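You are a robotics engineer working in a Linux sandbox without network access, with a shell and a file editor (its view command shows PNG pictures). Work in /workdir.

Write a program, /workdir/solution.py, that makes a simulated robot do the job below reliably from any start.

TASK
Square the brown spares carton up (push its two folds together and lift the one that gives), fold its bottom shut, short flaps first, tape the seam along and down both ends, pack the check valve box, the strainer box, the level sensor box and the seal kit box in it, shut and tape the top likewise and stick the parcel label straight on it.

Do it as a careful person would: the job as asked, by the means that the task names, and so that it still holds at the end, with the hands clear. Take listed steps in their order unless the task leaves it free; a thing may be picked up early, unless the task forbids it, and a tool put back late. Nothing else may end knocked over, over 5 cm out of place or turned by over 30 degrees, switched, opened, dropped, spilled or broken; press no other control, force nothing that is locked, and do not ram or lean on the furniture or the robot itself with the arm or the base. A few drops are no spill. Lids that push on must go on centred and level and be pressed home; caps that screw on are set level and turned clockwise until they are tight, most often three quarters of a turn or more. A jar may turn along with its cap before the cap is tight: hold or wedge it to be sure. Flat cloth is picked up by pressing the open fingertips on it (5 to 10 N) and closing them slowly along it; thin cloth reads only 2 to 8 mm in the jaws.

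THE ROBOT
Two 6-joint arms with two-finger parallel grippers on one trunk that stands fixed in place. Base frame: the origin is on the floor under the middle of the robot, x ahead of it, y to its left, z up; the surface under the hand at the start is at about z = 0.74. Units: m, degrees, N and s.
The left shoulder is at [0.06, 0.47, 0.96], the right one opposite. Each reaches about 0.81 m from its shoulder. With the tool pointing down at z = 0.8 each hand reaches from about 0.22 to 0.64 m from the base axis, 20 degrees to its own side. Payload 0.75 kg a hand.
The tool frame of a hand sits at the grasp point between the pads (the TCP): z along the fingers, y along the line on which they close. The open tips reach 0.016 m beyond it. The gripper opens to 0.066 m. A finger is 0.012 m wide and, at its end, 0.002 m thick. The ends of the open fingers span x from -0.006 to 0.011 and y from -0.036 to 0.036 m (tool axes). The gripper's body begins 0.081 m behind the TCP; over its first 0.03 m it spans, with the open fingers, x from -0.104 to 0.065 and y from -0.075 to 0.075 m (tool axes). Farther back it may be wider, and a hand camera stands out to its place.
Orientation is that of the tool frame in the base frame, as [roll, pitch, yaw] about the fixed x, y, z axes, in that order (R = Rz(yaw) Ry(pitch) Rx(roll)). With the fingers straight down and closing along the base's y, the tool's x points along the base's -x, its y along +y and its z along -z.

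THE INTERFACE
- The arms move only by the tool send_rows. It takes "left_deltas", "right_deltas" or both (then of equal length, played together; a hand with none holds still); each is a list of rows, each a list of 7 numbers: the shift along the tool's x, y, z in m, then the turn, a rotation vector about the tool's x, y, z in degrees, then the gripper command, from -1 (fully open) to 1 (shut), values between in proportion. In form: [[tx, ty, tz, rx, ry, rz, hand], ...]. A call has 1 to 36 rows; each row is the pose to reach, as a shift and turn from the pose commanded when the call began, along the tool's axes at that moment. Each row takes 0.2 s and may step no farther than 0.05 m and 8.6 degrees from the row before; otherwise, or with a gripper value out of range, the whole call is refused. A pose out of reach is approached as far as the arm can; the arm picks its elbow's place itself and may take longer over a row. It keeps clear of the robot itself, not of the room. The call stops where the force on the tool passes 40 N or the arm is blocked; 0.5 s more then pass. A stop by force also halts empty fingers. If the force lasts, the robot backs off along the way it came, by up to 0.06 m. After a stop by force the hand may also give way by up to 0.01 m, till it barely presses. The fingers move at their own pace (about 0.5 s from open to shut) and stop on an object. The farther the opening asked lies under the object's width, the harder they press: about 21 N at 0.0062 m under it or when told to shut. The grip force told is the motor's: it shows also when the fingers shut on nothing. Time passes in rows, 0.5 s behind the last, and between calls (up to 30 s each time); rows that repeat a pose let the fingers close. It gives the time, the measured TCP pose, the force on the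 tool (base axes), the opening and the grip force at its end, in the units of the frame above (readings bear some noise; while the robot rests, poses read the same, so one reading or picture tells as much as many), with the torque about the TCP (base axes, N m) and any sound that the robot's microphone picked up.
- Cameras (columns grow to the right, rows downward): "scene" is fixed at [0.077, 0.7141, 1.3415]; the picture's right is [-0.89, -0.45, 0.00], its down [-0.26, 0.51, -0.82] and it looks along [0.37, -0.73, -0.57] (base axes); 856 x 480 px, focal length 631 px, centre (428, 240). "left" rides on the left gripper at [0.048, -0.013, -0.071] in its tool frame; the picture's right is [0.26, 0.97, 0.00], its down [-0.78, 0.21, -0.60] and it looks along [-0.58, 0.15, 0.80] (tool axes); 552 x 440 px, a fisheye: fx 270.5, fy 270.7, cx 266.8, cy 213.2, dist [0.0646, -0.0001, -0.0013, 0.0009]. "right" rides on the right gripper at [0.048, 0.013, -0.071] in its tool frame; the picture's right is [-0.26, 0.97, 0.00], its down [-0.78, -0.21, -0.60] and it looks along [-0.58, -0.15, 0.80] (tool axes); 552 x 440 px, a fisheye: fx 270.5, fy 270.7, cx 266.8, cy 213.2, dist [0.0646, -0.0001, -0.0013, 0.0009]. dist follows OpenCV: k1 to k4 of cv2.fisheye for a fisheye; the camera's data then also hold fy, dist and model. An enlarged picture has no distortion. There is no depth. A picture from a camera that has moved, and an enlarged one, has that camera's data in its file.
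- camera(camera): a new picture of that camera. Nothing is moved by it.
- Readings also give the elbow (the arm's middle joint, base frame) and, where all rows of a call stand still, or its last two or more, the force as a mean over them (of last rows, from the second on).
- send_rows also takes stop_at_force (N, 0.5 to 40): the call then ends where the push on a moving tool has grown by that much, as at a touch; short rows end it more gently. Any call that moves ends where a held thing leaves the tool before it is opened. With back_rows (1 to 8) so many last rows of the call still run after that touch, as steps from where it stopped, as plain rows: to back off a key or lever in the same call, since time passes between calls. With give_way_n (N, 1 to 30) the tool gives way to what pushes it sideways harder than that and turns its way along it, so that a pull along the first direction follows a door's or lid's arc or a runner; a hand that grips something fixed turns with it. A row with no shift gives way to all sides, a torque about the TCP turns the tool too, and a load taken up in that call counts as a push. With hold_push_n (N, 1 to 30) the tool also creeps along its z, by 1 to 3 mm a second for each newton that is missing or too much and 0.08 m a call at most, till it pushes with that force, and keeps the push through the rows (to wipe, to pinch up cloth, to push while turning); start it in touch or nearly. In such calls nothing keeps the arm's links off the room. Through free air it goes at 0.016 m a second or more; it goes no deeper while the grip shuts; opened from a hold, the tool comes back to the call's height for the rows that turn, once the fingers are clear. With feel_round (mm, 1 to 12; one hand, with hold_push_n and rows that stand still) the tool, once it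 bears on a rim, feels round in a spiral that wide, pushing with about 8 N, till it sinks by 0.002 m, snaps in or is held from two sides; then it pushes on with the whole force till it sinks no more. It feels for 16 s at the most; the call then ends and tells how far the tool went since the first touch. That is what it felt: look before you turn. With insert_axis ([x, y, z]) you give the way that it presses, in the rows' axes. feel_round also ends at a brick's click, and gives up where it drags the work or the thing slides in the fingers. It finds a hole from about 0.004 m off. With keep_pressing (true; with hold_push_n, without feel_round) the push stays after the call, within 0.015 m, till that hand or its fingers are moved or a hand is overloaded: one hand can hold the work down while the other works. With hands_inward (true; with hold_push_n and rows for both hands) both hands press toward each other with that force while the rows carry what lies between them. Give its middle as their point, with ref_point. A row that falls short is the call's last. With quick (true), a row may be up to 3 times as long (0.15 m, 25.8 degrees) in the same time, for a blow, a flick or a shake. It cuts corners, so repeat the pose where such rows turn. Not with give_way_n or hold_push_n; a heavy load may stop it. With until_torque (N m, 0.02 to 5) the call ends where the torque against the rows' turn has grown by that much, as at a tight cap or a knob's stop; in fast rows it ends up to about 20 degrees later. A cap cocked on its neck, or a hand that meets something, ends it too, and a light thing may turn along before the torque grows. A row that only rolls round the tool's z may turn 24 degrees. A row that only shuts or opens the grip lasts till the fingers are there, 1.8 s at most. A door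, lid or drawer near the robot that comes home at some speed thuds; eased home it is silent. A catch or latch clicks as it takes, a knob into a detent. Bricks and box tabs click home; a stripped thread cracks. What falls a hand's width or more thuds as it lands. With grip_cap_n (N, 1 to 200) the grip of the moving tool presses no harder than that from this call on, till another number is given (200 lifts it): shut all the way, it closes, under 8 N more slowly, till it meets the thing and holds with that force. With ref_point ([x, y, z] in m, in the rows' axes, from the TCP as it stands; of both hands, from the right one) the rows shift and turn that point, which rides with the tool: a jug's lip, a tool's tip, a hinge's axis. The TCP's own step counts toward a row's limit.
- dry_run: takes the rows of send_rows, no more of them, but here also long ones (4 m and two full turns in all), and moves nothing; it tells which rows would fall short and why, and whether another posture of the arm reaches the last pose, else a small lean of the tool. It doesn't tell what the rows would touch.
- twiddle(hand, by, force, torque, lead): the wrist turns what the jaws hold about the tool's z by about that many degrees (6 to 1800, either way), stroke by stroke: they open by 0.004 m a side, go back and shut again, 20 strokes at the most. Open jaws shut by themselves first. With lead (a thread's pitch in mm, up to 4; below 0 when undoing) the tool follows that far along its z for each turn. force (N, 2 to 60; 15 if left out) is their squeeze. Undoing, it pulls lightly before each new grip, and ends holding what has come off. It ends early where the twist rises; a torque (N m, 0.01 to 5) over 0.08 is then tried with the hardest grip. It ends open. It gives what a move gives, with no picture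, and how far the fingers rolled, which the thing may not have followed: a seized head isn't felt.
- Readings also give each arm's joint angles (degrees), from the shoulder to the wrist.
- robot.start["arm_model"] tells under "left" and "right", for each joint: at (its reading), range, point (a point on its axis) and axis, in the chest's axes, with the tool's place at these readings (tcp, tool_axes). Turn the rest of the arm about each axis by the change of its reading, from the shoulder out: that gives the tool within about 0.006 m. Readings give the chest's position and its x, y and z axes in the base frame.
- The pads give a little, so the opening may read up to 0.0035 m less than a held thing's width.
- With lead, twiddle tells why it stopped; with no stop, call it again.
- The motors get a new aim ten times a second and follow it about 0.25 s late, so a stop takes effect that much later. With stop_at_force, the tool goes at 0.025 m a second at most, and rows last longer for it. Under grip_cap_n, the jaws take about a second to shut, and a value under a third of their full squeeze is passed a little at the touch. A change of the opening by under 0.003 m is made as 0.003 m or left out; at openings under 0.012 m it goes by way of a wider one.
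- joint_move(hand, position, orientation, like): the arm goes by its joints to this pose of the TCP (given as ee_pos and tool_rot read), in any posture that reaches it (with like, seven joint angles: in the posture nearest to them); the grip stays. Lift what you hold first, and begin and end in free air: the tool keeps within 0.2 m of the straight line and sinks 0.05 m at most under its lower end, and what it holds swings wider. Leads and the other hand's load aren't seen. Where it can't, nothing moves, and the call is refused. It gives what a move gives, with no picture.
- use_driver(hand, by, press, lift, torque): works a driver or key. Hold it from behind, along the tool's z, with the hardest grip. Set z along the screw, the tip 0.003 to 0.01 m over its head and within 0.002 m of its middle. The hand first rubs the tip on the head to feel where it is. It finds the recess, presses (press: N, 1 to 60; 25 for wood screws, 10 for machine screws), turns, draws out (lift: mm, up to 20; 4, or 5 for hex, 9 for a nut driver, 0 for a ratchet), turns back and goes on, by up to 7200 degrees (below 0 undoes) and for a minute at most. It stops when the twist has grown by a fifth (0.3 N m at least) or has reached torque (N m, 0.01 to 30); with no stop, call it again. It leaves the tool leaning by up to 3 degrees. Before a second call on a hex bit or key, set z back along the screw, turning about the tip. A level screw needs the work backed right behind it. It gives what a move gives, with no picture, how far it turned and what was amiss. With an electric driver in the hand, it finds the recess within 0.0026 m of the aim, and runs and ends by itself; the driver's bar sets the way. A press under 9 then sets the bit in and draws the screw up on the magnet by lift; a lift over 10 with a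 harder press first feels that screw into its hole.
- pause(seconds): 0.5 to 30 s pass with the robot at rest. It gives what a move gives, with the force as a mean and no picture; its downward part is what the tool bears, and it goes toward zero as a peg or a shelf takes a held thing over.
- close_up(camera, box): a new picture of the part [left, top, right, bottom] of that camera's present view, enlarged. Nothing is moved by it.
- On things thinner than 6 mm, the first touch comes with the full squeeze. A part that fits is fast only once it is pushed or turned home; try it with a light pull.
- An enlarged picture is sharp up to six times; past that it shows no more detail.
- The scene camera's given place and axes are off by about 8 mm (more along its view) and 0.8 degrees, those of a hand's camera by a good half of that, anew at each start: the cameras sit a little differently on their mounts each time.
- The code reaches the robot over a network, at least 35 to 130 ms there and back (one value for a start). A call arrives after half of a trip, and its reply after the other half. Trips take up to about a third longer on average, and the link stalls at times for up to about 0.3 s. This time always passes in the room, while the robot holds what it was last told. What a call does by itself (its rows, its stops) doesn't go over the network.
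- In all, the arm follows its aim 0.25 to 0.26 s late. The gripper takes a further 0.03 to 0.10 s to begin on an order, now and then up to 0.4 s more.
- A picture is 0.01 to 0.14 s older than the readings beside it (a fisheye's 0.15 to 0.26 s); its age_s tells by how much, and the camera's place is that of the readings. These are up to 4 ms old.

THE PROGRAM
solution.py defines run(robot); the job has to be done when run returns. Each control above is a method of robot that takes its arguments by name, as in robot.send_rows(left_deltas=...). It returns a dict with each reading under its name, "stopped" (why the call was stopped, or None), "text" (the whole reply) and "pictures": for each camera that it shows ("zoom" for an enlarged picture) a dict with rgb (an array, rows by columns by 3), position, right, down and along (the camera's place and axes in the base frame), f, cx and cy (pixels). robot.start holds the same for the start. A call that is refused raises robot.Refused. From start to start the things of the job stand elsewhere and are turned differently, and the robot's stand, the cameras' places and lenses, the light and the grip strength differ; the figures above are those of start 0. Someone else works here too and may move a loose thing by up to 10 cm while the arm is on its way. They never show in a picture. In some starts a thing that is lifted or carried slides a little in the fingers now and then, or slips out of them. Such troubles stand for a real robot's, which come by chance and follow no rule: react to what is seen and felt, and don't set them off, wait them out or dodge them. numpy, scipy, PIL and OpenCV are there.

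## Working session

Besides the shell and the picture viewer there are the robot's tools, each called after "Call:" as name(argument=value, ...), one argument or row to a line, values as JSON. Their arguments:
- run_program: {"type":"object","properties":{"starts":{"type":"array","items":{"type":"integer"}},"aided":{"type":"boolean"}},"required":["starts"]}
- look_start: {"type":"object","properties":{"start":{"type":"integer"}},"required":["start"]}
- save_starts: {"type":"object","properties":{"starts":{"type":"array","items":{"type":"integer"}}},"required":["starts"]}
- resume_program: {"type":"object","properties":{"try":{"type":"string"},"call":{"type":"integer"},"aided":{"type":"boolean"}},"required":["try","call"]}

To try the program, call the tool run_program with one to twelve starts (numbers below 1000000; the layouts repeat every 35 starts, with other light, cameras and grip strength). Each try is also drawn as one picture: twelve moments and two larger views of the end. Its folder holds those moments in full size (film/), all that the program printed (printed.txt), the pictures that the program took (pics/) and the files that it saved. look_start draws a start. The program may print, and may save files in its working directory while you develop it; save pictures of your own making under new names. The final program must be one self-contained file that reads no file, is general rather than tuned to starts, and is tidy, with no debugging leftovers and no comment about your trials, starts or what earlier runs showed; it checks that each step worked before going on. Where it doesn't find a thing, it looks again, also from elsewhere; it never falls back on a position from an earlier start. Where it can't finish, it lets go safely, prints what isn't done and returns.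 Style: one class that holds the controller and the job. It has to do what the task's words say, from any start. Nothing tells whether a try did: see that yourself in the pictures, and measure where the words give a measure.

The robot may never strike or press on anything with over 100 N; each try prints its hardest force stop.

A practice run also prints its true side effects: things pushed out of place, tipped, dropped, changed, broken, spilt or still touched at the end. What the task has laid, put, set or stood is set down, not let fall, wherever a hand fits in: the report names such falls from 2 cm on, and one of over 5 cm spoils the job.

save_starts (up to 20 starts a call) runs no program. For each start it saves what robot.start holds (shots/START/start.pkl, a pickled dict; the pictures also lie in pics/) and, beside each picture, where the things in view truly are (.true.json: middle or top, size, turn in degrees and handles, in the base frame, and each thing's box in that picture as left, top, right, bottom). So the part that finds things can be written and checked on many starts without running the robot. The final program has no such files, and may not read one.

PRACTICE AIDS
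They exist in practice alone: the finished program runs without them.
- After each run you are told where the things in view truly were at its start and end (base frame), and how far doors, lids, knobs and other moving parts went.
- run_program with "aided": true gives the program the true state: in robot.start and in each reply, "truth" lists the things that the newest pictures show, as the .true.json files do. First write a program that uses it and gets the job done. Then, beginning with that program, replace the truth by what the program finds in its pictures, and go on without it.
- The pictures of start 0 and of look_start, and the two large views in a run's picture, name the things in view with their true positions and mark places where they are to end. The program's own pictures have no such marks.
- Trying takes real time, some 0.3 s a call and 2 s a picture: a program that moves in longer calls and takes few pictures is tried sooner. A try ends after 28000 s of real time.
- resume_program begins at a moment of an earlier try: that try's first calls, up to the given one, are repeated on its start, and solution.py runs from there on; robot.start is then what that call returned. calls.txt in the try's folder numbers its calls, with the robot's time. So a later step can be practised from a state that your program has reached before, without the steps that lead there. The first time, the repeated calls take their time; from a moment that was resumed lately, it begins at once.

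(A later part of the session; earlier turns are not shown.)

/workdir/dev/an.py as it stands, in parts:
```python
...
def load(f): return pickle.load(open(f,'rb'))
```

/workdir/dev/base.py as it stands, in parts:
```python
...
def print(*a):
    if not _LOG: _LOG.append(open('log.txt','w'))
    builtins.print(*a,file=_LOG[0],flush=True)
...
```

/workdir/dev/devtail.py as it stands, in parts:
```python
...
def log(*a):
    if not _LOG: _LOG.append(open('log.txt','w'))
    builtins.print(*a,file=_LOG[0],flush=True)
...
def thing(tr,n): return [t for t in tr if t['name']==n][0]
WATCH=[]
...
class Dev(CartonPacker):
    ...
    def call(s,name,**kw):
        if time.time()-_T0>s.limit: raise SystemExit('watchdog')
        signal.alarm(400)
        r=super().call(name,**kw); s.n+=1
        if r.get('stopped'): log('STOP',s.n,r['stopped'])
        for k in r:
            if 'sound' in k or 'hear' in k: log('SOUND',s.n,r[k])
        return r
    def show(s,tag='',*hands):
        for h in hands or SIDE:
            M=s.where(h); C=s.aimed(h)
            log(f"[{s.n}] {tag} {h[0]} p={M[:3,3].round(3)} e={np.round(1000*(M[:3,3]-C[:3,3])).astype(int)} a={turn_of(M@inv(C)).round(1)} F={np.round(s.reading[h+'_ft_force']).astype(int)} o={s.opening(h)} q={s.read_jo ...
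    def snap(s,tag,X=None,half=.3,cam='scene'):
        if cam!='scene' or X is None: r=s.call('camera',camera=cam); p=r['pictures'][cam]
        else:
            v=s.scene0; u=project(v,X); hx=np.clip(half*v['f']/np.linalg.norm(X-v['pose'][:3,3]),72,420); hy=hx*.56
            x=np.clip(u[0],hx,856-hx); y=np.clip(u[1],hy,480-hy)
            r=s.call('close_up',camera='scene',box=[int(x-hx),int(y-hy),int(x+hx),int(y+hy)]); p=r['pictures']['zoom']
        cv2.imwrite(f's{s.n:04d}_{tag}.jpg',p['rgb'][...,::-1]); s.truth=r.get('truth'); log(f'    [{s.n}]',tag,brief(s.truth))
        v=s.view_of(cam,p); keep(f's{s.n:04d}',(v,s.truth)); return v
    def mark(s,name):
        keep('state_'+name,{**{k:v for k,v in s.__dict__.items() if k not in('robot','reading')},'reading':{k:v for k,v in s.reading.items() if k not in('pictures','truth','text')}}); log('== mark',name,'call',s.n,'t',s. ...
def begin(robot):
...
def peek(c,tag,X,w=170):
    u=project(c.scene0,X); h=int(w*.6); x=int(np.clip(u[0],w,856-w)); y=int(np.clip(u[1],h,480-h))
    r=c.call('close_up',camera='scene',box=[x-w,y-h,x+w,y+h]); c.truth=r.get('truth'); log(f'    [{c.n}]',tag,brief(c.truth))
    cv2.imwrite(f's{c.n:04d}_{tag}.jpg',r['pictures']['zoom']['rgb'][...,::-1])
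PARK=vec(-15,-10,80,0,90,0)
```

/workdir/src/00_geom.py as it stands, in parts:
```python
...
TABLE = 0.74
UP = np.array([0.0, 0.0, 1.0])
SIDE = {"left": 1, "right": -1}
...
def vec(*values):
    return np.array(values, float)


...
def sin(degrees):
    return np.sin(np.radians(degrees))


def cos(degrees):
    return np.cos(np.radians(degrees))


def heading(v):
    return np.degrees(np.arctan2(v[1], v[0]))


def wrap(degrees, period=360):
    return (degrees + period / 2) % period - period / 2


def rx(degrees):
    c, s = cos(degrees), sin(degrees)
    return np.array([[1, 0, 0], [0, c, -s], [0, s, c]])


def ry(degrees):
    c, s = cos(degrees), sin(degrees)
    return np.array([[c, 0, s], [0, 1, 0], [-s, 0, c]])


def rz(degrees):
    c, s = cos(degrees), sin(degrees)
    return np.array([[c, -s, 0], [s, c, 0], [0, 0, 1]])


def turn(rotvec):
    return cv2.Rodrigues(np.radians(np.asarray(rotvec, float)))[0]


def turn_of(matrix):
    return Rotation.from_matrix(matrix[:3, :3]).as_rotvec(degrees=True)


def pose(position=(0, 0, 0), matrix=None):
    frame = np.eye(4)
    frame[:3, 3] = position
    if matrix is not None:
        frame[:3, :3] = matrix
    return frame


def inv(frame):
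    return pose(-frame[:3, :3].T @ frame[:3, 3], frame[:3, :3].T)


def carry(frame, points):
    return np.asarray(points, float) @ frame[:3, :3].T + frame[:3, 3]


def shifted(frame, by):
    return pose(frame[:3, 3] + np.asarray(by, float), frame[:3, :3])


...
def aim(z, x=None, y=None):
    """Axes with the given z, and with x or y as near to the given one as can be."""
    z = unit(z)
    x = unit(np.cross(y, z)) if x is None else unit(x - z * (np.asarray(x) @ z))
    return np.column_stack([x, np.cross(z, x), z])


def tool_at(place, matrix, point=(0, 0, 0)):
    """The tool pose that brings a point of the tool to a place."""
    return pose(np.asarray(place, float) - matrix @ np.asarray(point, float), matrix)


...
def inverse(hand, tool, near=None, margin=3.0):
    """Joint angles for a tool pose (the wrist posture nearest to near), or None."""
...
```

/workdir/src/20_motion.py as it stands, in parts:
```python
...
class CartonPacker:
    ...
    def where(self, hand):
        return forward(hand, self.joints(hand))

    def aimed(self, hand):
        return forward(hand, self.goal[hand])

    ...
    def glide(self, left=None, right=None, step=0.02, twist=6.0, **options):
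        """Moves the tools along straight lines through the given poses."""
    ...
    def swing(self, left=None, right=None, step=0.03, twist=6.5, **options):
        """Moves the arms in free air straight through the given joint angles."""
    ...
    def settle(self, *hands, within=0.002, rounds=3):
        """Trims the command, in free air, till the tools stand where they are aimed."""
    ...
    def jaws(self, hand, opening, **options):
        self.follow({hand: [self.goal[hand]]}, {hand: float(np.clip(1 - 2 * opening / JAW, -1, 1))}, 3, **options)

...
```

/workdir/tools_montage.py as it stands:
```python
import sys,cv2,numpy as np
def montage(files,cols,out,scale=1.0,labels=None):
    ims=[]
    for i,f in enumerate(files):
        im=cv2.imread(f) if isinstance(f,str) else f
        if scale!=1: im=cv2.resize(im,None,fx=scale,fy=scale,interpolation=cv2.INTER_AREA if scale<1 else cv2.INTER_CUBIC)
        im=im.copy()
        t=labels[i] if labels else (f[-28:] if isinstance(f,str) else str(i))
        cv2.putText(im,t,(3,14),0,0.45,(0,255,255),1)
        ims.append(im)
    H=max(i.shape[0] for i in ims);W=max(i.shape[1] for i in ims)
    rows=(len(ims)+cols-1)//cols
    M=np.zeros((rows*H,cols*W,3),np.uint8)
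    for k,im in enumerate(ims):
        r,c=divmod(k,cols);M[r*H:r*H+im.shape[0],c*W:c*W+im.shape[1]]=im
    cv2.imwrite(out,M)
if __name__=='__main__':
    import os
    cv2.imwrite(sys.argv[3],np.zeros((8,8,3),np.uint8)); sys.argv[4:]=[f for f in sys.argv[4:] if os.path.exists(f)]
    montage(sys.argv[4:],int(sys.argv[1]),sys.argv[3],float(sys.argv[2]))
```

View /workdir/start0/pics/000_scene.png

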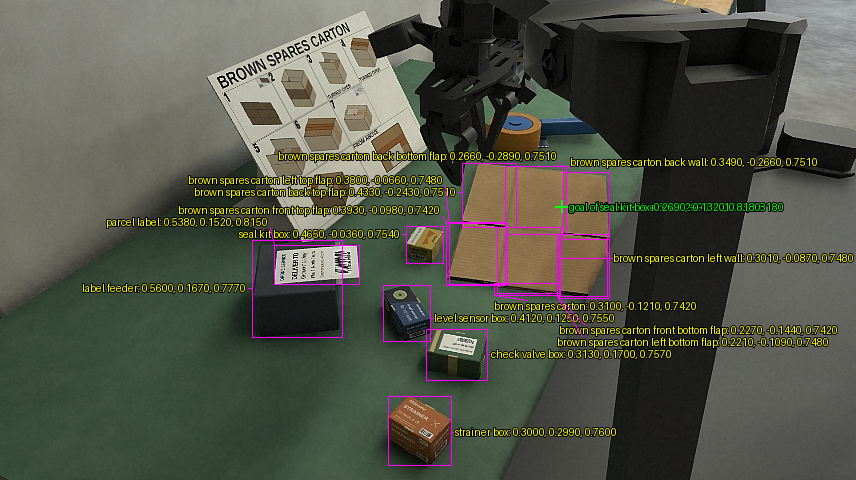

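```bash
cd /workdir; ./lg 018_start14; cat shots/14/pics/*scene.true.json | python3 -c "
import json,sys
d=json.load(sys.stdin)
d=d if isinstance(d,list) else d['things']
for t in d: print(t)
"; ls runs/018_start14
```

```text
[8] down l p=[ 0.413 -0.047  0.752] e=[ 0  0 -1] a=[0.2 0.2 0.2] F=[ 2 -1  4] o=0.0 q=[47 55 72 58 33  6]
[8] down r p=[ 0.426 -0.464  0.761] e=[-1  1  0] a=[-0.   0.1  0.2] F=[ 4 -2  4] o=0.0 q=[-19  37 110  46  61 -54]
[9] touch l p=[ 0.416 -0.056  0.751] e=[ 4  6 -2] a=[0.6 0.1 0.3] F=[-12  17  10] o=0.0 q=[48 57 68 54 34 11]
[9] touch r p=[ 0.426 -0.446  0.758] e=[-1 -3 -3] a=[-0.1  0.3 -0.1] F=[ 12 -10  -3] o=0.0 q=[-16  36 111  48  59 -53]
[10] lift l p=[ 0.417 -0.056  0.751] e=[ 4  6 -2] a=[0.7 0.1 0.3] F=[-11  17   9] o=0.0 q=[48 57 68 54 34 11]
[10] lift r p=[ 0.428 -0.442  0.8  ] e=[  2 -10  -1] a=[-0.8 -0.5 -1.1] F=[ 11 -13  -9] o=0.0 q=[-16  29 113  46  61 -48]
    [11] lift C=[0.418, -0.176, 0.754] yaw -88.0 tilt 6 lw=2 
    [13] 90 C=[0.418, -0.178, 0.743] yaw -88.0 tilt 1 lw=89 rw=89
    [15] over C=[0.418, -0.178, 0.742] yaw -88.0 tilt 0 lw=88 rw=88
[16] press l p=[ 0.414 -0.083  0.908] e=[1 1 8] a=[-0.5 -0.2  0.3] F=[ 1  0 10] o=0.0 q=[50 45 60 36 47 35]
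[16] press r p=[ 0.425 -0.307  0.898] e=[ 4 -1  5] a=[ 0.8 -0.4 -1. ] F=[ 0 -4 10] o=0.0 q=[ -5  26 116  76  80 -53]
    [18] held C=[0.418, -0.178, 0.742] yaw -88.0 tilt 0 lw=87 rw=87
== mark top call 18 t 29.1 wall 26
[19] 120 l p=[ 0.412 -0.009  0.892] e=[1 0 9] a=[-0.5 -0.3  0.1] F=[ 9 -9  3] o=0.0 q=[44 34 82 47 42 17]
    [20] o120 C=[0.418, -0.178, 0.742] yaw -88.0 tilt 0 lw=117 rw=117
    [22] b120 C=[0.418, -0.178, 0.742] yaw -88.0 tilt 0 lw=87 rw=87
[23] 135 l p=[0.409 0.025 0.858] e=[-1  3 -5] a=[0.4 0.5 0.1] F=[ 12 -10  -4] o=0.0 q=[42 34 90 54 39  7]
    [24] o135 C=[0.421, -0.185, 0.795] yaw -87.0 tilt 29 lw=113 rw=113
    [26] b135 C=[0.421, -0.2, 0.742] yaw -87.0 tilt 0 lw=96 rw=96
[27] 145 l p=[0.408 0.042 0.841] e=[-1  3 -2] a=[ 0.3 -0.   0.3] F=[ 0 -1  2] o=0.0 q=[40 34 94 59 37  0]
    [28] o145 C=[0.413, -0.167, 0.824] yaw -92.0 tilt 48 lbf=1 ltf=2 lw=102
    [30] b145 C=[0.418, -0.218, 0.742] yaw -90.0 tilt 0 lbf=1 ltf=1 lw=63 rw=63
    [32] rest C=[0.418, -0.218, 0.742] yaw -90.0 tilt 0 lbf=1 ltf=1 lw=63 rw=63
    [34] rest C=[0.418, -0.218, 0.742] yaw -90.0 tilt 0 lbf=1 ltf=1 lw=63 rw=63
== mark rest call 34 t 70.4 wall 59
    [40] near C=[0.419, -0.184, 0.742] yaw -90.0 tilt 0 lbf=1 ltf=1 lw=62 rw=62
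[41] squeeze l p=[ 0.42  -0.099  0.858] e=[ 2 -2  4] a=[-0.7 -0.3 -0.1] F=[-12  14   3] o=0.0 q=[48 51 64 68 39  2]
[41] squeeze r p=[ 0.418 -0.341  0.845] e=[ 0 -1 -2] a=[-0.   0.5  0.1] F=[ 6 -4 -6] o=0.0657 q=[-12  46 112  80  96 -69]
    [42] squeeze C=[0.42, -0.175, 0.742] yaw -90.0 tilt 0 lbf=1 ltf=1 lw=61 rw=61
== mark held call 42 t 79.6 wall 68
[43] up l p=[ 0.418 -0.099  0.934] e=[ 0 -2 -3] a=[-0.5  0.  -0.5] F=[ 0 -1 -8] o=0.0 q=[48 44 62 57 44 16]
[43] up r p=[ 0.417 -0.34   0.928] e=[-1  0 -2] a=[-0.3  0.4 -0.3] F=[ 11  -2 -10] o=0.0655 q=[-12  32 117  82  97 -59]
    [44] up C=[0.419, -0.156, 0.742] yaw -91.0 tilt 0 lbf=1 ltf=1 lw=63 rw=63
[45] rolled l p=[ 0.448 -0.098  0.941] e=[ 0 -1  4] a=[-0.7 -0.1 -0.4] F=[-16  16   0] o=0.0 q=[45 49 52 54 49 20]
[45] rolled r p=[ 0.447 -0.339  0.931] e=[-1  1  1] a=[ 0.2 -0.2  0.1] F=[-6  2  6] o=0.0655 q=[-11  34 110  83  98  34]
    [46] rolled C=[0.419, -0.156, 0.742] yaw -91.0 tilt 0 lbf=1 ltf=1 lw=62 rw=62
== mark air call 46 t 86.8 wall 74
[47] set l p=[ 0.448 -0.099  0.874] e=[ 0 -2  6] a=[-0.5 -0.4 -0.9] F=[ 2 -2  4] o=0.0 q=[45 54 55 61 44 10]
[47] set r p=[ 0.448 -0.338  0.867] e=[0 0 1] a=[ 0.  -0.2  0.3] F=[ 3 -1  6] o=0.0655 q=[ -8  31 110  70  77  38]
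    [48] set C=[0.419, -0.156, 0.742] yaw -91.0 tilt 0 lbf=1 ltf=1 lw=48 rw=48
== mark set call 48 t 89.8 wall 77
    [50] free C=[0.419, -0.156, 0.742] yaw -91.0 tilt 0 lbf=1 ltf=1 lw=47 rw=47
    [52] free C=[0.419, -0.156, 0.742] yaw -91.0 tilt 0 lbf=1 ltf=1 lw=47 rw=47
== mark free call 52 t 103.4 wall 85
{'name': 'brown spares carton', 'centre': [0.417, -0.181, 0.742], 'size': [0.22, 0.096, 0.004], 'yaw': -88.0, 'tilt': 0, 'foot_top_z': [0.74, 0.743]}
{'name': 'check valve box', 'centre': [0.47, 0.027, 0.757], 'size': [0.07, 0.045, 0.035], 'yaw': -165.0, 'tilt': 0, 'foot_top_z': [0.74, 0.775]}
{'name': 'brown spares carton inside', 'top': [0.375, -0.183, 0.818], 'size': [0.208, 0.138], 'yaw': -88.0}
{'name': 'strainer box', 'centre': [0.405, 0.126, 0.76], 'size': [0.06, 0.04, 0.04], 'yaw': 55.0, 'tilt': 0, 'foot_top_z': [0.74, 0.78]}
{'name': 'level sensor box', 'centre': [0.302, 0.059, 0.755], 'size': [0.08, 0.04, 0.03], 'yaw': 96.0, 'tilt': 0, 'foot_top_z': [0.74, 0.77], 'box': [325, 185, 349, 214]}
{'name': 'seal kit box', 'centre': [0.488, 0.253, 0.754], 'size': [0.055, 0.045, 0.028], 'yaw': 151.0, 'tilt': 0, 'foot_top_z': [0.74, 0.768], 'box': [374, 105, 400, 129]}
{'name': 'parcel label', 'centre': [0.577, 0.062, 0.815], 'size': [0.076, 0.114, 0.0], 'yaw': -93.0, 'tilt': 0, 'foot_top_z': [0.814, 0.816], 'box': [432, 124, 491, 164]}
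{'name': 'brown spares carton left bottom flap', 'centre': [0.333, -0.149, 0.748], 'handles': [[0.304, -0.174, 0.749]], 'moves': 'turns', 'axis': [0.04, -1.0, 0.03], 'pivot': [0.371, -0.148, 0.748], 'now': 0.0, 'shut_open': [90.0, 0.0], 'box': [362, 246, 429, 320]}
{'name': 'brown spares carton left wall', 'centre': [0.415, -0.146, 0.748], 'moves': 'turns', 'axis': [-1.0, -0.04, 0.0], 'pivot': [0.418, -0.221, 0.749], 'now': 2.0, 'shut_open': [90.0, 0.0], 'box': [395, 238, 470, 304]}
{'name': 'brown spares carton front bottom flap', 'centre': [0.33, -0.185, 0.742], 'handles': [[0.299, -0.15, 0.742]], 'moves': 'turns', 'axis': [-0.04, 1.0, 0.0], 'pivot': [0.368, -0.183, 0.742], 'now': 0.0, 'shut_open': [90.0, 0.0], 'box': [361, 262, 428, 355]}
{'name': 'brown spares carton left top flap', 'centre': [0.498, -0.143, 0.748], 'handles': [[0.527, -0.142, 0.748]], 'moves': 'turns', 'axis': [-0.04, 1.0, -0.03], 'pivot': [0.46, -0.145, 0.748], 'now': 0.0, 'shut_open': [90.0, 0.0], 'box': [443, 215, 503, 284]}
{'name': 'brown spares carton front top flap', 'centre': [0.503, -0.178, 0.742], 'handles': [[0.533, -0.177, 0.742]], 'moves': 'turns', 'axis': [0.04, -1.0, 0.0], 'pivot': [0.465, -0.18, 0.742], 'now': 0.0, 'shut_open': [90.0, 0.0], 'box': [468, 216, 504, 285]}
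{'name': 'brown spares carton back bottom flap', 'centre': [0.336, -0.334, 0.751], 'handles': [[0.307, -0.371, 0.751]], 'moves': 'turns', 'axis': [0.04, -1.0, 0.0], 'pivot': [0.374, -0.333, 0.751], 'now': 0.0, 'shut_open': [90.0, 0.0], 'box': [392, 307, 485, 430]}
{'name': 'brown spares carton back wall', 'centre': [0.422, -0.331, 0.751], 'moves': 'turns', 'axis': [-1.0, -0.04, 0.0], 'pivot': [0.426, -0.441, 0.749], 'now': 178.0, 'shut_open': [90.0, 0.0], 'box': [427, 284, 534, 411]}
{'name': 'brown spares carton back top flap', 'centre': [0.508, -0.328, 0.751], 'handles': [[0.538, -0.327, 0.751]], 'moves': 'turns', 'axis': [-0.04, 1.0, 0.0], 'pivot': [0.47, -0.329, 0.751], 'now': 0.0, 'shut_open': [90.0, 0.0], 'box': [473, 270, 569, 383]}
{'name': 'label feeder', 'centre': [0.603, 0.061, 0.777], 'size': [0.12, 0.118, 0.075], 'yaw': -93.0, 'tilt': 0, 'foot_top_z': [0.74, 0.815], 'box': [436, 115, 506, 188]}
calls.txt
film
film.png
log.txt
pics
printed.txt
s0011_lift.jpg
s0013_90.jpg
s0015_over.jpg
s0018_held.jpg
s0020_o120.jpg
s0022_b120.jpg
s0024_o135.jpg
s0026_b135.jpg
s0028_o145.jpg
s0030_b145.jpg
s0032_rest.jpg
s0034_rest.jpg
s0040_near.jpg
s0042_squeeze.jpg
s0044_up.jpg
s0046_rolled.jpg
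s0048_set.jpg
s0050_free.jpg
s0052_free.jpg
solution.py
state_air.pkl
state_free.pkl
state_held.pkl
state_rest.pkl
state_set.pkl
state_top.pkl
```

```bash
cd /workdir; ls runs; for r in runs/016_start*; do echo $r; ./lg $(basename $r) 220 | head -50; done
```

```text
003_start10
004_start10
005_start2
006_start2
007_start10
008_start14
008_start22
008_start30
009_start14
009_start22
010_start14
010_start22
011_start14
011_start22
012_start14
013_start14
014_start14
015_start14
015_start22
015_start30
016_start14
016_start22
016_start30
017_start14
018_start14
runs/016_start14
[7] down l p=[ 0.413 -0.048  0.754] e=[ 1 -1  0] a=[-0.2 -0.3 -0.1] F=[ 5 -4  3] o=0.004 q=[48 55 71 53 34 11]
[7] down r p=[ 0.427 -0.464  0.76 ] e=[0 0 0] a=[-0.1 -0.2  0.2] F=[ 3 -2  4] o=0.0032 q=[-19  37 110  46  61 -54]
[8] touch l p=[ 0.414 -0.056  0.753] e=[1 6 0] a=[ 0.3 -0.2  0.4] F=[-14  20  10] o=0.0032 q=[48 56 68 50 34 15]
[8] touch r p=[ 0.426 -0.448  0.757] e=[ 0 -6 -3] a=[-0.4  0.1 -0.3] F=[ 12 -10  -8] o=0.0024 q=[-17  37 111  48  59 -53]
[9] lift l p=[ 0.413 -0.056  0.752] e=[ 0  6 -1] a=[ 0.5 -0.1  0.2] F=[-12  20  10] o=0.0018 q=[48 56 68 50 34 15]
[9] lift r p=[ 0.427 -0.443  0.799] e=[  1 -11  -2] a=[-0.7 -0.3 -1.1] F=[ 12 -13  -9] o=0.0013 q=[-16  30 113  46  61 -48]
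    [10] lift C=[0.418, -0.177, 0.749] yaw -88.0 tilt 4 lw=9 
    [13] 60 C=[0.424, -0.19, 0.773] yaw -89.0 tilt 16 lw=77 rw=77
[14] 90 l p=[ 0.412 -0.05   0.811] e=[ -1   3 -10] a=[1.1 0.4 0.6] F=[ 12 -12 -10] o=0.0037 q=[ 46  48  80  82  35 -16]
[14] 90 r p=[ 0.423 -0.313  0.894] e=[ 1 -1  1] a=[ 0.  -0.3 -0.4] F=[ 2 -2  6] o=0.0039 q=[ -5  26 116  73  79 -52]
    [15] 90 C=[0.417, -0.17, 0.774] yaw -87.0 tilt 17 lw=99 rw=99
== mark sq call 15 t 22.2 wall 19
[16] 105 l p=[ 0.41  -0.03   0.808] e=[-2  3 -9] a=[0.9 0.4 0.4] F=[ 10 -12 -11] o=0.0039 q=[ 44  46  85  86  36 -22]
[16] 105 r p=[ 0.422 -0.269  0.895] e=[2 0 5] a=[ 0.4 -0.4 -0. ] F=[ 2 -2  9] o=0.0043 q=[  1  27 116  79  76 -52]
    [17] o105 C=[0.416, -0.152, 0.772] yaw -87.0 tilt 16 lw=108 rw=108
    [20] r105 C=[0.416, -0.159, 0.742] yaw -89.0 tilt 0 lw=50 rw=50
[22] 112 l p=[ 0.409 -0.023  0.809] e=[-2  2 -5] a=[0.3 0.1 0.2] F=[ 12 -12  -8] o=0.0042 q=[ 43  46  87  88  37 -25]
[22] 112 r p=[ 0.418 -0.252  0.886] e=[-2 -1  2] a=[0.1 0.4 0. ] F=[-6 -2  6] o=0.0032 q=[  4  28 116  81  74 -53]
    [23] o112 C=[0.414, -0.128, 0.742] yaw -89.0 tilt 0 lw=46 rw=46
    [26] r112 C=[0.414, -0.128, 0.742] yaw -89.0 tilt 0 lw=46 rw=46
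[28] 119 l p=[ 0.41  -0.015  0.804] e=[-1  3 -5] a=[0.7 0.1 0.4] F=[ 10 -11  -8] o=0.0042 q=[ 43  45  88  89  37 -27]
[28] 119 r p=[ 0.416 -0.236  0.876] e=[-3 -1  0] a=[ 0.1  0.6 -0. ] F=[-10  -3   6] o=0.0032 q=[  7  29 116  84  73 -54]
    [29] o119 C=[0.412, -0.106, 0.742] yaw -89.0 tilt 0 lw=43 rw=43
    [32] r119 C=[0.412, -0.106, 0.742] yaw -89.0 tilt 0 lw=43 rw=43
[34] 126 l p=[ 0.411 -0.009  0.803] e=[-1  2 -1] a=[0.2 0.2 0.2] F=[  8 -10  -7] o=0.0042 q=[ 42  45  89  90  38 -28]
[34] 126 r p=[ 0.417 -0.221  0.867] e=[-2 -1  0] a=[ 0.1  0.4 -0.2] F=[-11  -4   7] o=0.0032 q=[  9  31 116  86  71 -55]
    [35] o126 C=[0.412, -0.083, 0.742] yaw -89.0 tilt 0 lw=39 rw=39
    [38] r126 C=[0.412, -0.087, 0.742] yaw -88.0 tilt 0 lw=36 rw=36
runs/016_start22
    [4] g C=[0.444, -0.166, 0.742] yaw -89.0 tilt 0 gun=[0.611, -0.48, 0.769] y28.0 t0 rw=2
[-10.2108  39.6937  92.5232  22.3182  33.8555 -55.3164]
[8] pre r p=[ 0.572 -0.52   0.85 ] e=[-1 -1 -3] a=[0.1 0.1 0.1] F=[ 5 -1  4] o=0.066 q=[-10  29  91  17  44 -45]
    [9] pre C=[0.444, -0.166, 0.742] yaw -89.0 tilt 0 gun=[0.611, -0.48, 0.769] y28.0 t0 rw=2
[10] at r p=[ 0.572 -0.521  0.762] e=[-1 -1 -1] a=[ 0.1  0.  -0.3] F=[2 0 4] o=0.066 q=[-10  39  93  22  33 -51]
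[11] shut r p=[ 0.571 -0.521  0.76 ] e=[-2 -1 -3] a=[ 0.1  0.3 -0.2] F=[-5  1  3] o=0.0216 q=[-10  39  93  22  33 -51]
    [12] shut C=[0.444, -0.166, 0.742] yaw -89.0 tilt 0 gun=[0.611, -0.48, 0.769] y28.0 t0 rw=2
[13] lift r p=[ 0.569 -0.52   0.954] e=[-4  0 -9] a=[0.2 0.9 0.3] F=[ -1   1 -13] o=0.0216 q=[-10  22  83  14  61 -40]
    [14] lift C=[0.444, -0.166, 0.742] yaw -89.0 tilt 0 gun=[0.607, -0.48, 0.934] y28.0 t22 rw=2
[16] hang r p=[ 0.512 -0.345  1.038] e=[-1  1 -1] a=[ 0.1  0.3 -0.2] F=[17 -1 -6] o=0.0216 q=[  4  -4 126 104  30  66]
    [17] hang C=[0.444, -0.166, 0.742] yaw -89.0 tilt 0 gun=[0.537, -0.348, 0.984] y36.0 t111 lw=2 rw=2
    [18] hang C=[0.444, -0.166, 0.742] yaw -89.0 tilt 0 gun=[0.537, -0.348, 0.984] y36.0 t111 rw=2
[20] ready r p=[ 0.51  -0.345  1.038] e=[-2  0 -1] a=[ 0.   0.3 -0.3] F=[11  0 -7] o=0.0216 q=[  4  -4 126 104  29  66]
    [21] ready C=[0.444, -0.166, 0.742] yaw -89.0 tilt 0 gun=[0.535, -0.348, 0.984] y36.0 t111 lw=2
    [22] ready C=[0.444, -0.166, 0.742] yaw -89.0 tilt 0 gun=[0.535, -0.348, 0.984] y36.0 t111 lw=2
== mark ready call 22 t 37.3 wall 37
[23] press r p=[ 0.512 -0.344  0.955] e=[0 1 4] a=[ 0.4 -0.2 -0.1] F=[2 2 5] o=0.0216 q=[  4   8 132 128  38  37]
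    [24] press C=[0.444, -0.166, 0.742] yaw -89.0 tilt 0 gun=[0.538, -0.347, 0.901] y36.0 t111 lw=2 
    [25] press C=[0.444, -0.166, 0.742] yaw -89.0 tilt 0 gun=[0.538, -0.347, 0.901] y36.0 t111 lw=2 
[26] p1 r p=[ 0.485 -0.305  0.955] e=[1 0 5] a=[ 0.3 -0.4 -0.3] F=[ 13   1 -10] o=0.0216 q=[ 12   4 136 142  35  28]
    [27] p1 C=[0.444, -0.166, 0.742] yaw -89.0 tilt 0 gun=[0.511, -0.309, 0.901] y35.0 t111 lw=2 rw=2
    [28] p1 C=[0.444, -0.166, 0.742] yaw -89.0 tilt 0 gun=[0.511, -0.308, 0.901] y35.0 t111 lw=2 rw=2
[29] p2 r p=[ 0.444 -0.249  0.954] e=[ 0 -2  4] a=[ 0.5 -0.5 -0.3] F=[12  4 -7] o=0.0216 q=[ 27   2 141 166  33  13]
    [30] p2 C=[0.444, -0.166, 0.742] yaw -89.0 tilt 0 gun=[0.47, -0.252, 0.9] y36.0 t112 lw=2
    [31] p2 C=[0.444, -0.166, 0.742] yaw -89.0 tilt 0 gun=[0.47, -0.252, 0.9] y36.0 t112 lw=2
[32] l40 r p=[ 0.512 -0.344  0.893] e=[0 0 6] a=[ 0.6 -0.4 -0.3] F=[-10   2   7] o=0.0216 q=[ -3  24 128 119  58  71]
    [33] l40 C=[0.444, -0.166, 0.746] yaw -89.0 tilt 2 gun=[0.516, -0.314, 0.842] y93.0 t107 lw=2 rw=2
    [34] l40 C=[0.444, -0.166, 0.746] yaw -89.0 tilt 2 gun=[0.516, -0.314, 0.842] y93.0 t107 lw=2 rw=2
[35] l62 r p=[ 0.544 -0.383  0.866] e=[ 18 -17  36] a=[ 2.3 -3.5 -3.9] F=[-5 -4 26] o=0.0221 q=[-10  38 118 117  72  88]
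    [36] l62 C=[0.444, -0.166, 0.745] yaw -89.0 tilt 2 gun=[0.538, -0.339, 0.83] y103.0 t99 lw=2 rw=2
    [37] l62 C=[0.444, -0.166, 0.745] yaw -89.0 tilt 2 gun=[0.538, -0.339, 0.83] y103.0 t99 lw=2 rw=2
[38] pull r p=[ 0.525 -0.352  0.867] e=[ 16 -11  32] a=[ 2.1 -3.6 -2.6] F=[12 -7  8] o=0.0223 q=[ -6  36 122 120  72  85]
    [39] pull C=[0.444, -0.166, 0.745] yaw -89.0 tilt 2 gun=[0.518, -0.308, 0.831] y104.0 t100 lw=2 rw=2
    [40] pull C=[0.444, -0.166, 0.745] yaw -89.0 tilt 2 gun=[0.518, -0.308, 0.831] y104.0 t100 lw=2 rw=2
[41] up r p=[ 0.471 -0.291  0.994] e=[-3  0 -2] a=[-0.6  0.1 -0. ] F=[ 4  0 -9] o=0.0216 q=[  9   0 134 118  39  78]
    [42] up C=[0.439, -0.164, 0.742] yaw -90.0 tilt 0 gun=[0.479, -0.272, 0.938] y90.0 t106 lw=2 rw=2
    [43] up C=[0.439, -0.164, 0.742] yaw -90.0 tilt 0 gun=[0.479, -0.272, 0.938] y90.0 t106 lw=2 rw=2
[{'name': 'parcel label', 'centre': [0.639, 0.126, 0.815], 'size': [0.076, 0.114, 0.0], 'yaw': -85.0, 'tilt': 0, 'foot_top_z': [0.814, 0.816]}, {'name': 'blue tape gun', 'centre': [0.479, -0.272, 0.938], 'size': [0.307, 
runs/016_start30
    [4] g C=[0.46, -0.025, 0.742] yaw -90.0 tilt 0 gun=[0.479, -0.416, 0.769] y10.0 t0 rw=2
None
```

```bash
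cd /workdir; python3 - <<'E'
import pickle,glob
for f in sorted(glob.glob('runs/016_start22/s00*.pkl'))[3:8:2]:
    v,t=pickle.load(open(f,'rb'))
    print(f,[x for x in t if 'gun' in x['name'] or 'tape' in x['name']])
E
./mt 016_start22 3 0.6 21 22 24 25 30 31; ls runs/016_start22/pics | head -30; cat dev/consts.py | cut -c1-300
```

```text
runs/016_start22/s0014.pkl [{'name': 'blue tape gun', 'centre': [0.607, -0.48, 0.934], 'size': [0.307, 0.125, 0.058], 'yaw': 28.0, 'tilt': 22, 'foot_top_z': [0.85, 1.017], 'handles': [[0.538, -0.536, 0.968]]}]
runs/016_start22/s0022.pkl [{'name': 'blue tape gun', 'centre': [0.535, -0.348, 0.984], 'size': [0.307, 0.125, 0.058], 'yaw': 36.0, 'tilt': 111, 'foot_top_z': [0.829, 1.138], 'handles': [[0.499, -0.354, 1.071]]}]
runs/016_start22/s0028.pkl [{'name': 'blue tape gun', 'centre': [0.511, -0.308, 0.901], 'size': [0.307, 0.125, 0.058], 'yaw': 35.0, 'tilt': 111, 'foot_top_z': [0.748, 1.055], 'handles': [[0.473, -0.314, 0.988]]}]
000_left.json
000_left.png
000_right.json
000_right.png
000_scene.json
000_scene.png
005_right.json
005_right.png
011_right.json
011_right.png
014_right.json
014_right.png
017_right.json
017_right.png
021_right.json
021_right.png
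022_zoom.json
022_zoom.png
026_zoom.json
026_zoom.png
027_left.json
027_left.png
029_zoom.json
029_zoom.png
030_left.json
030_left.png
033_zoom.json
033_zoom.png
034_left.json
034_left.png
CAL={30: {'left': [-0.65, 0.79, 0.09, 0.23, 1.97, -0.46, 2.11, 1.85, -2.69, -0.25, 0.01, -0.02, -0.0, -0.09, -0.14, -0.11, -0.1, 0.19], 'right': [-0.05, 2.18, -1.76, -1.53, 2.17, -2.88, 4.22, 3.59, -15.69, -0.63, -0.05, -0.19, -0.0, -0.11, 0.07, -0.96, -0.7, -0.76]}, 22: {'left': [0.43, -0.36, 0.69,
CAMS=[[0.077, 0.7141, 1.3415], [0.1516, 0.6439, 1.4839], [0.4058, 0.1607, 1.768], [0.3802, -0.6895, 1.4028], [0.1908, -1.0585, 1.4827], [0.2421, -0.7127, 1.3831], [0.2588, 0.6485, 1.5671], [0.2337, -0.939, 1.8064], [0.1541, -0.7482, 1.5186], [0.1368, -0.6807, 1.5743], [0.1962, -1.221, 1.5693], [0.16
```

View /workdir/tmp/m.png

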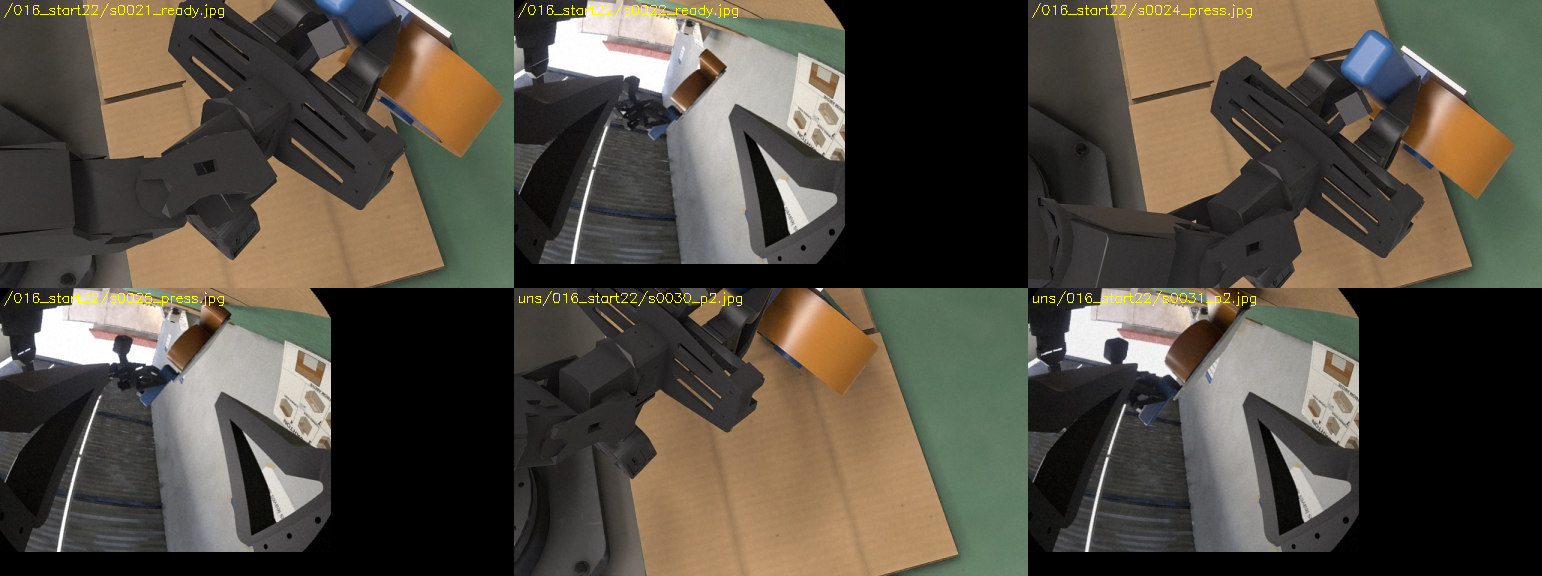

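```bash
cd /workdir; ls runs/00[3-7]*/ | head -80; ls tmp | head -50
```

```text
runs/003_start10/:
calls.txt
film
film.png
pics
printed.txt
solution.py
z1.png
z1a.png
z1b.png
z1c.png
z2.png
z3.png
z4.png

runs/004_start10/:
calls.txt
film
film.png
gz.png
h0.png
h1.png
h2.png
hz0.png
hz1.png
hz2.png
pics
printed.txt
solution.py

runs/005_start2/:
film
film.png
pics
printed.txt
solution.py

runs/006_start2/:
calls.txt
film
film.png
g0.pkl
g0.png
g1.pkl
g1.png
g2.pkl
g2.png
gun.pkl
gun.png
gun2.pkl
gun2.png
log.txt
pics
printed.txt
r0.pkl
r0.png
s0.png
solution.py

runs/007_start10/:
calls.txt
film
film.png
g0.pkl
g0.png
g1.pkl
g1.png
log.txt
pics
printed.txt
s014_a.png
s017_b.png
s019_c15.png
s021_c45.png
s023_c90.png
s025_free.png
s027_free10.png
solution.py
cal.pkl
cal2.pkl
m.png
m2.png
mock
```

```bash
cd /workdir; python3 tools_montage.py 2 0.9 tmp/m.png runs/006_start2/g0.png runs/006_start2/g1.png runs/006_start2/gun.png runs/006_start2/gun2.png
```

```text
(no output)
```

View /workdir/tmp/m.png

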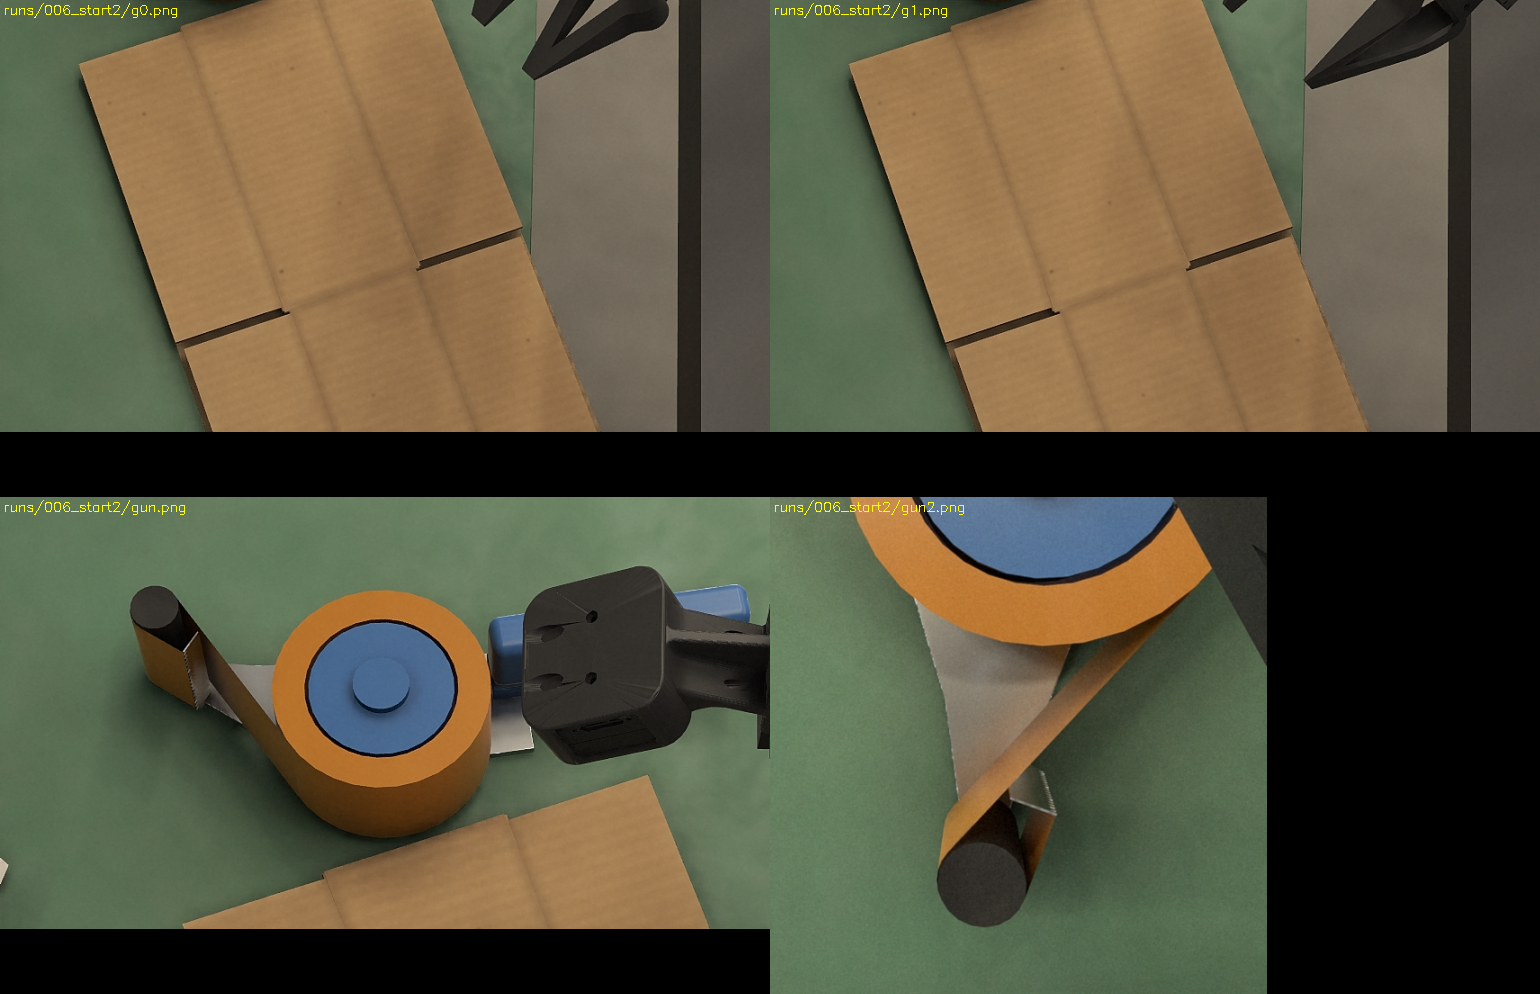

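```bash
cd /workdir; python3 - <<'E'
import pickle,glob,numpy as np
v,t=pickle.load(open('runs/016_start22/s0012.pkl','rb'))
g=[x for x in t if 'gun' in x['name']][0]; print(g)
a=np.radians(g['yaw']); d=np.array(g['handles'][0])-g['centre']; print(d@[np.cos(a),np.sin(a),0],d@[-np.sin(a),np.cos(a),0],d[2])
E
cat >> dev/devtail.py <<'E'
def gun_truth(c,guess):
    t=thing(c.truth,'blue tape gun'); d=np.array(t['handles'][0])-t['centre']
    def res(x):
        R=guess[:3,:3]@turn(x); h=np.hypot(*R[:2,0])
        return [*(1000*(R@vec(-.0935,-.017,0)-d)),wrap(heading(R[:,0])-t['yaw'])*h*2,2*(np.degrees(np.arccos(R[2,2]))-t['tilt']),*(x*.02)]
    return pose(t['centre'],guess[:3,:3]@turn(least_squares(res,np.zeros(3)).x))
E
cat > dev/x5.py <<'E'
WATCH[:]=['gun','tape']
ROLLER=vec(.1415,-.0505,0)
def gun_at(P,s,lean):
    u=-UP*cos(lean)-s*sin(lean); w=np.cross(UP,s)
    return tool_at(P,np.column_stack([u,np.cross(w,u),w]),ROLLER)
def gun(c,p,sd):
    c.swing(PARK,inverse('right',pose((.42,-.55,1.0),aim(vec(-.3,0,-1),vec(-1,0,0)))),rest=1); c.snap('g',cam='right')
    t=thing(c.truth,'blue tape gun'); G=pose((*t['centre'][:2],.769),rz(t['yaw'])); u,v=G[:3,0],G[:3,1]
    R=aim(u*cos(p)-UP*sin(p),-u); T=pose(carry(G,(-.052,-.017,-.006)),R)
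    c.swing(right=inverse('right',shifted(T,(0,0,.09))),rest=1); c.settle('right')
    c.glide(right=T,step=.01,rest=1); c.settle('right'); c.jaws('right',0); c.show('shut','right'); c.snap('shut',cam='right')
    grip=inv(G)@c.where('right')
    c.load['right']=(.4,carry(inv(grip),(.02,0,0)))
    def regrip(tag):
        nonlocal grip
        G1=gun_truth(c,c.where('right')@inv(grip)); new=inv(G1)@c.where('right'); log(tag,'roller',carry(G1,ROLLER).round(3),'grip',new[:3,3].round(3),turn_of(new@inv(grip)).round(1)); return new
    c.glide(right=shifted(T,(0,0,.2)),step=.015,rest=2); c.snap('lift',cam='right'); grip=regrip('lift')
    t=thing(c.truth0,'brown spares carton'); M=carry(pose((*t['centre'][:2],TABLE),rz(t['yaw'])),(.1,0,0)); s=vec(cos(sd),sin(sd),0)
    at=lambda d,z,l: gun_at(M+s*d+UP*(z+.012+.011),s,l)@grip
    c.swing(right=inverse('right',at(-.1,.08,-10),c.goal['right']),rest=1); c.settle('right'); c.snap('hang',cam='right'); grip=regrip('hang')
    c.swing(left=inverse('left',tool_at(M+vec(0.06,.27,.12),aim(vec(0.0,-1,-.0),UP))) if 0 else inverse('left',tool_at(M+vec(0.02,.25,.15),aim(vec(0.1,-1,-.2),UP))),rest=1)
    def both(tag):
        c.show(tag,'right'); peek(c,tag,M,110); regrip(tag); c.snap(tag,cam='left')
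    both('ready'); c.mark('ready')
    c.glide(right=at(-.1,-.008,-10),step=.008,rest=1); both('press')
    c.glide(right=at(-.04,-.008,-10),step=.006,rest=1); both('p1')
    c.glide(right=at(.04,-.008,-10),step=.006,rest=1); both('p2')
    c.glide(right=at(.04,-.005,-36),twist=3,rest=1); both('l36')
    c.glide(right=at(.1,.03,-36),step=.004,rest=1); both('pull')
    c.glide(right=at(.1,.07,-70),step=.004,twist=2,rest=1); both('l70')
    c.glide(right=at(.12,.07,-70),step=.004,rest=1); both('pull')
    c.glide(right=at(.12,.12,-30),step=.008,rest=1); both('up')
    log([t for t in c.truth if 'carton' not in t['name'] and 'box' not in t['name']])
def square(c):
    t=thing(c.truth0,'brown spares carton'); C=pose((*t['centre'][:2],TABLE),rz(t['yaw'])); ex,ey=C[:3,0],C[:3,1]; mid=carry(C,(.0,0,.08))
    def chisel(hand,x,z,a,y=0,off=None):
        s=SIDE[hand]; R=aim(s*ex*sin(a)-UP*cos(a),-ey)
        return tool_at(carry(C,(x,y,z)),R,(0,(np.sign(R[:,1]@(s*ex+UP)))*(.002*(a<80) if off is None else off),.016))
    L=lambda x,z,a=42: chisel('left',x,z,a); R=lambda x,z,a=40: chisel('right',x,z,a,0,-.033)
    arc=lambda a,r=.143,t=40: R(.11+r*cos(a),.0035+r*sin(a),t)
    c.swing(inverse('left',L(-.135,.12)),inverse('right',R(.285,.12)),grips={'left':1,'right':-1})
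    c.glide(L(-.13,.02),R(.28,.02),rest=1); c.settle('left','right')
    c.glide(L(-.122,.0025),R(.272,.009),step=.006,rest=1); c.settle('left','right',within=.001); c.show('down')
    c.glide(L(-.107,.0025),R(.25,.009),step=.004,rest=1); c.show('touch')
    c.glide(right=[arc(a,.138) for a in range(4,21,2)],rest=1); c.show('lift'); peek(c,'lift',mid)
    c.glide(right=[arc(a) for a in range(22,61,4)]+[arc(a,.146) for a in range(62,91,4)],rest=1); peek(c,'90',mid,250)
    c.glide(right=[arc(90,.146,3)],rest=1);  c.glide(right=[arc(90,.139,3)],step=.003,rest=1); c.show('press','right'); peek(c,'press',mid,250)
    c.glide(left=[L(-.135,.004),L(-.16,.1,42),L(-.27,.15,42)],step=.015,rest=1); peek(c,'over',mid,250)
    c.mark('top')
    top=lambda a: R(.11+.15*cos(a),.003+.15*sin(a)-.0105*np.clip((150-a)/40,0,1),3)
    A=np.arange(90,146,5); c.glide(right=[top(a) for a in A],step=.01,rest=2); c.show('o','right'); peek(c,'o',mid,250)
    c.glide(right=[top(a) for a in A[::-1]],step=.01,rest=1); peek(c,'b',mid,250)
    c.glide(right=shifted(c.aimed('right'),UP*.04+ex*.02),step=.005,rest=2); peek(c,'rest',mid,250)
    c.call('pause',seconds=10); peek(c,'rest',mid,250)
    c.mark('rest')
    t=thing(c.truth,'brown spares carton'); C=pose((*t['centre'][:2],TABLE),rz(t['yaw'])); ex,ey=C[:3,0],C[:3,1]
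    R=lambda x,z,a=40: chisel('right',x,z,a)
    c.glide([L(-.17,.15,50),L(-.14,.107,55)],[R(.17,.2,45),R(.14,.107,90)],grips={'right':-1},rest=1); c.settle('left','right')
    c.glide(L(-.116,.107,55),R(.116,.107,90),step=.005,rest=1); peek(c,'near',mid,250)
    c.glide(L(-.107,.107,55),R(.106,.107,90),step=.003,rest=1); c.show('squeeze'); peek(c,'squeeze',mid,250)
    c.C=C; c.mark('held')
def turn_up(c):
    C=c.C; ex,ey=C[:3,0],C[:3,1]; mid=carry(C,(.0,0,.14))
    A=pose(carry(C,(0,0,.107)),C[:3,:3]); l0=c.aimed('left'); r0=inv(A)@c.aimed('right')
    def both(dy,z,roll,pitch=0,skew=0):
        B=shifted(A,ey*dy+UP*(z-.107)); tip=pose((.106,0,0))
        return shifted(l0,B[:3,3]-A[:3,3]),B@tip@pose(matrix=ry(-pitch)@rx(-roll))@inv(tip)@r0
    def go(*W,**k): c.glide([w[0] for w in W],[w[1] for w in W],**k)
    go(both(0,.19,0),step=.01,rest=1); c.show('up'); peek(c,'up',mid,250)
    go(both(0.02,.19,45),both(0.03,.19,90),twist=5,rest=1); c.show('rolled'); peek(c,'rolled',mid,250)
    c.mark('air')
    go(both(0.03,.15,90,25),both(0.03,.12,90,25),step=.008,twist=4,rest=1); c.show('set'); peek(c,'set',mid,250)
    c.mark('set')
    c.glide(shifted(c.aimed('left'),-ex*.06),shifted(c.aimed('right'),ex*.06),step=.006,rest=1); peek(c,'free',mid,250)
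    c.call('pause',seconds=10); peek(c,'free',mid,250)
    c.mark('free')
def run(robot):
    c=begin(robot)
    if c.which==14: square(c); turn_up(c)
    else: gun(c,50,92)
E
./mk dev/x5.py; timeout 100 python3 dev/mock.py 14 22
```

```text
{'name': 'blue tape gun', 'centre': [0.611, -0.48, 0.769], 'size': [0.307, 0.125, 0.058], 'yaw': 28.0, 'tilt': 0, 'foot_top_z': [0.74, 0.798], 'handles': [[0.537, -0.539, 0.769]]}
-0.09303694407592814 -0.017353012332520838 0.0
14 ok t=83
22 FAILED                                                                                           ~~~~~~^^^^^^^^
  File "solution.py", line 480, in regrip
    G1=gun_truth(c,c.where('right')@inv(grip)); new=inv(G1)@c.where('right'); log(tag,'roller',carry(G1,ROLLER).round(3),'grip',new[:3,3].round(3),turn_of(new@inv(grip)).round(1)); return new
  File "solution.py", line 456, in gun_truth
    t=thing(c.truth,'blue tape gun'); d=np.array(t['handles'][0])-t['centre']
                                                 ~^^^^^^^^^^^
KeyError: 'handles'
```

```bash
cd /workdir; python3 - <<'E'
s=open('dev/devtail.py').read()
s=s.replace("t=thing(c.truth,'blue tape gun'); d=np.array(t['handles'][0])-t['centre']","t=thing(c.truth,'blue tape gun')\n    if 'handles' not in t: return guess\n    d=np.array(t['handles'][0])-t['centre']")
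open('dev/devtail.py','w').write(s)
E
./mk dev/x5.py; timeout 100 python3 dev/mock.py 14 22
```

```text
14 ok t=83
22 FAILED           ~~~^^^^^^^^^
  File "solution.py", line 492, in gun
    c.glide(right=at(-.04,-.008,-10),step=.006,rest=1); both('p1')
    ~~~~~~~^^^^^^^^^^^^^^^^^^^^^^^^^^^^^^^^^^^^^^^^^^^
  File "solution.py", line 340, in glide
    raise Trouble(f"the {hand} hand cannot reach {way[leg + 1][:3, 3].round(3)}")
<run_path>.Trouble: the right hand cannot reach [ 0.455 -0.372  0.939]
```

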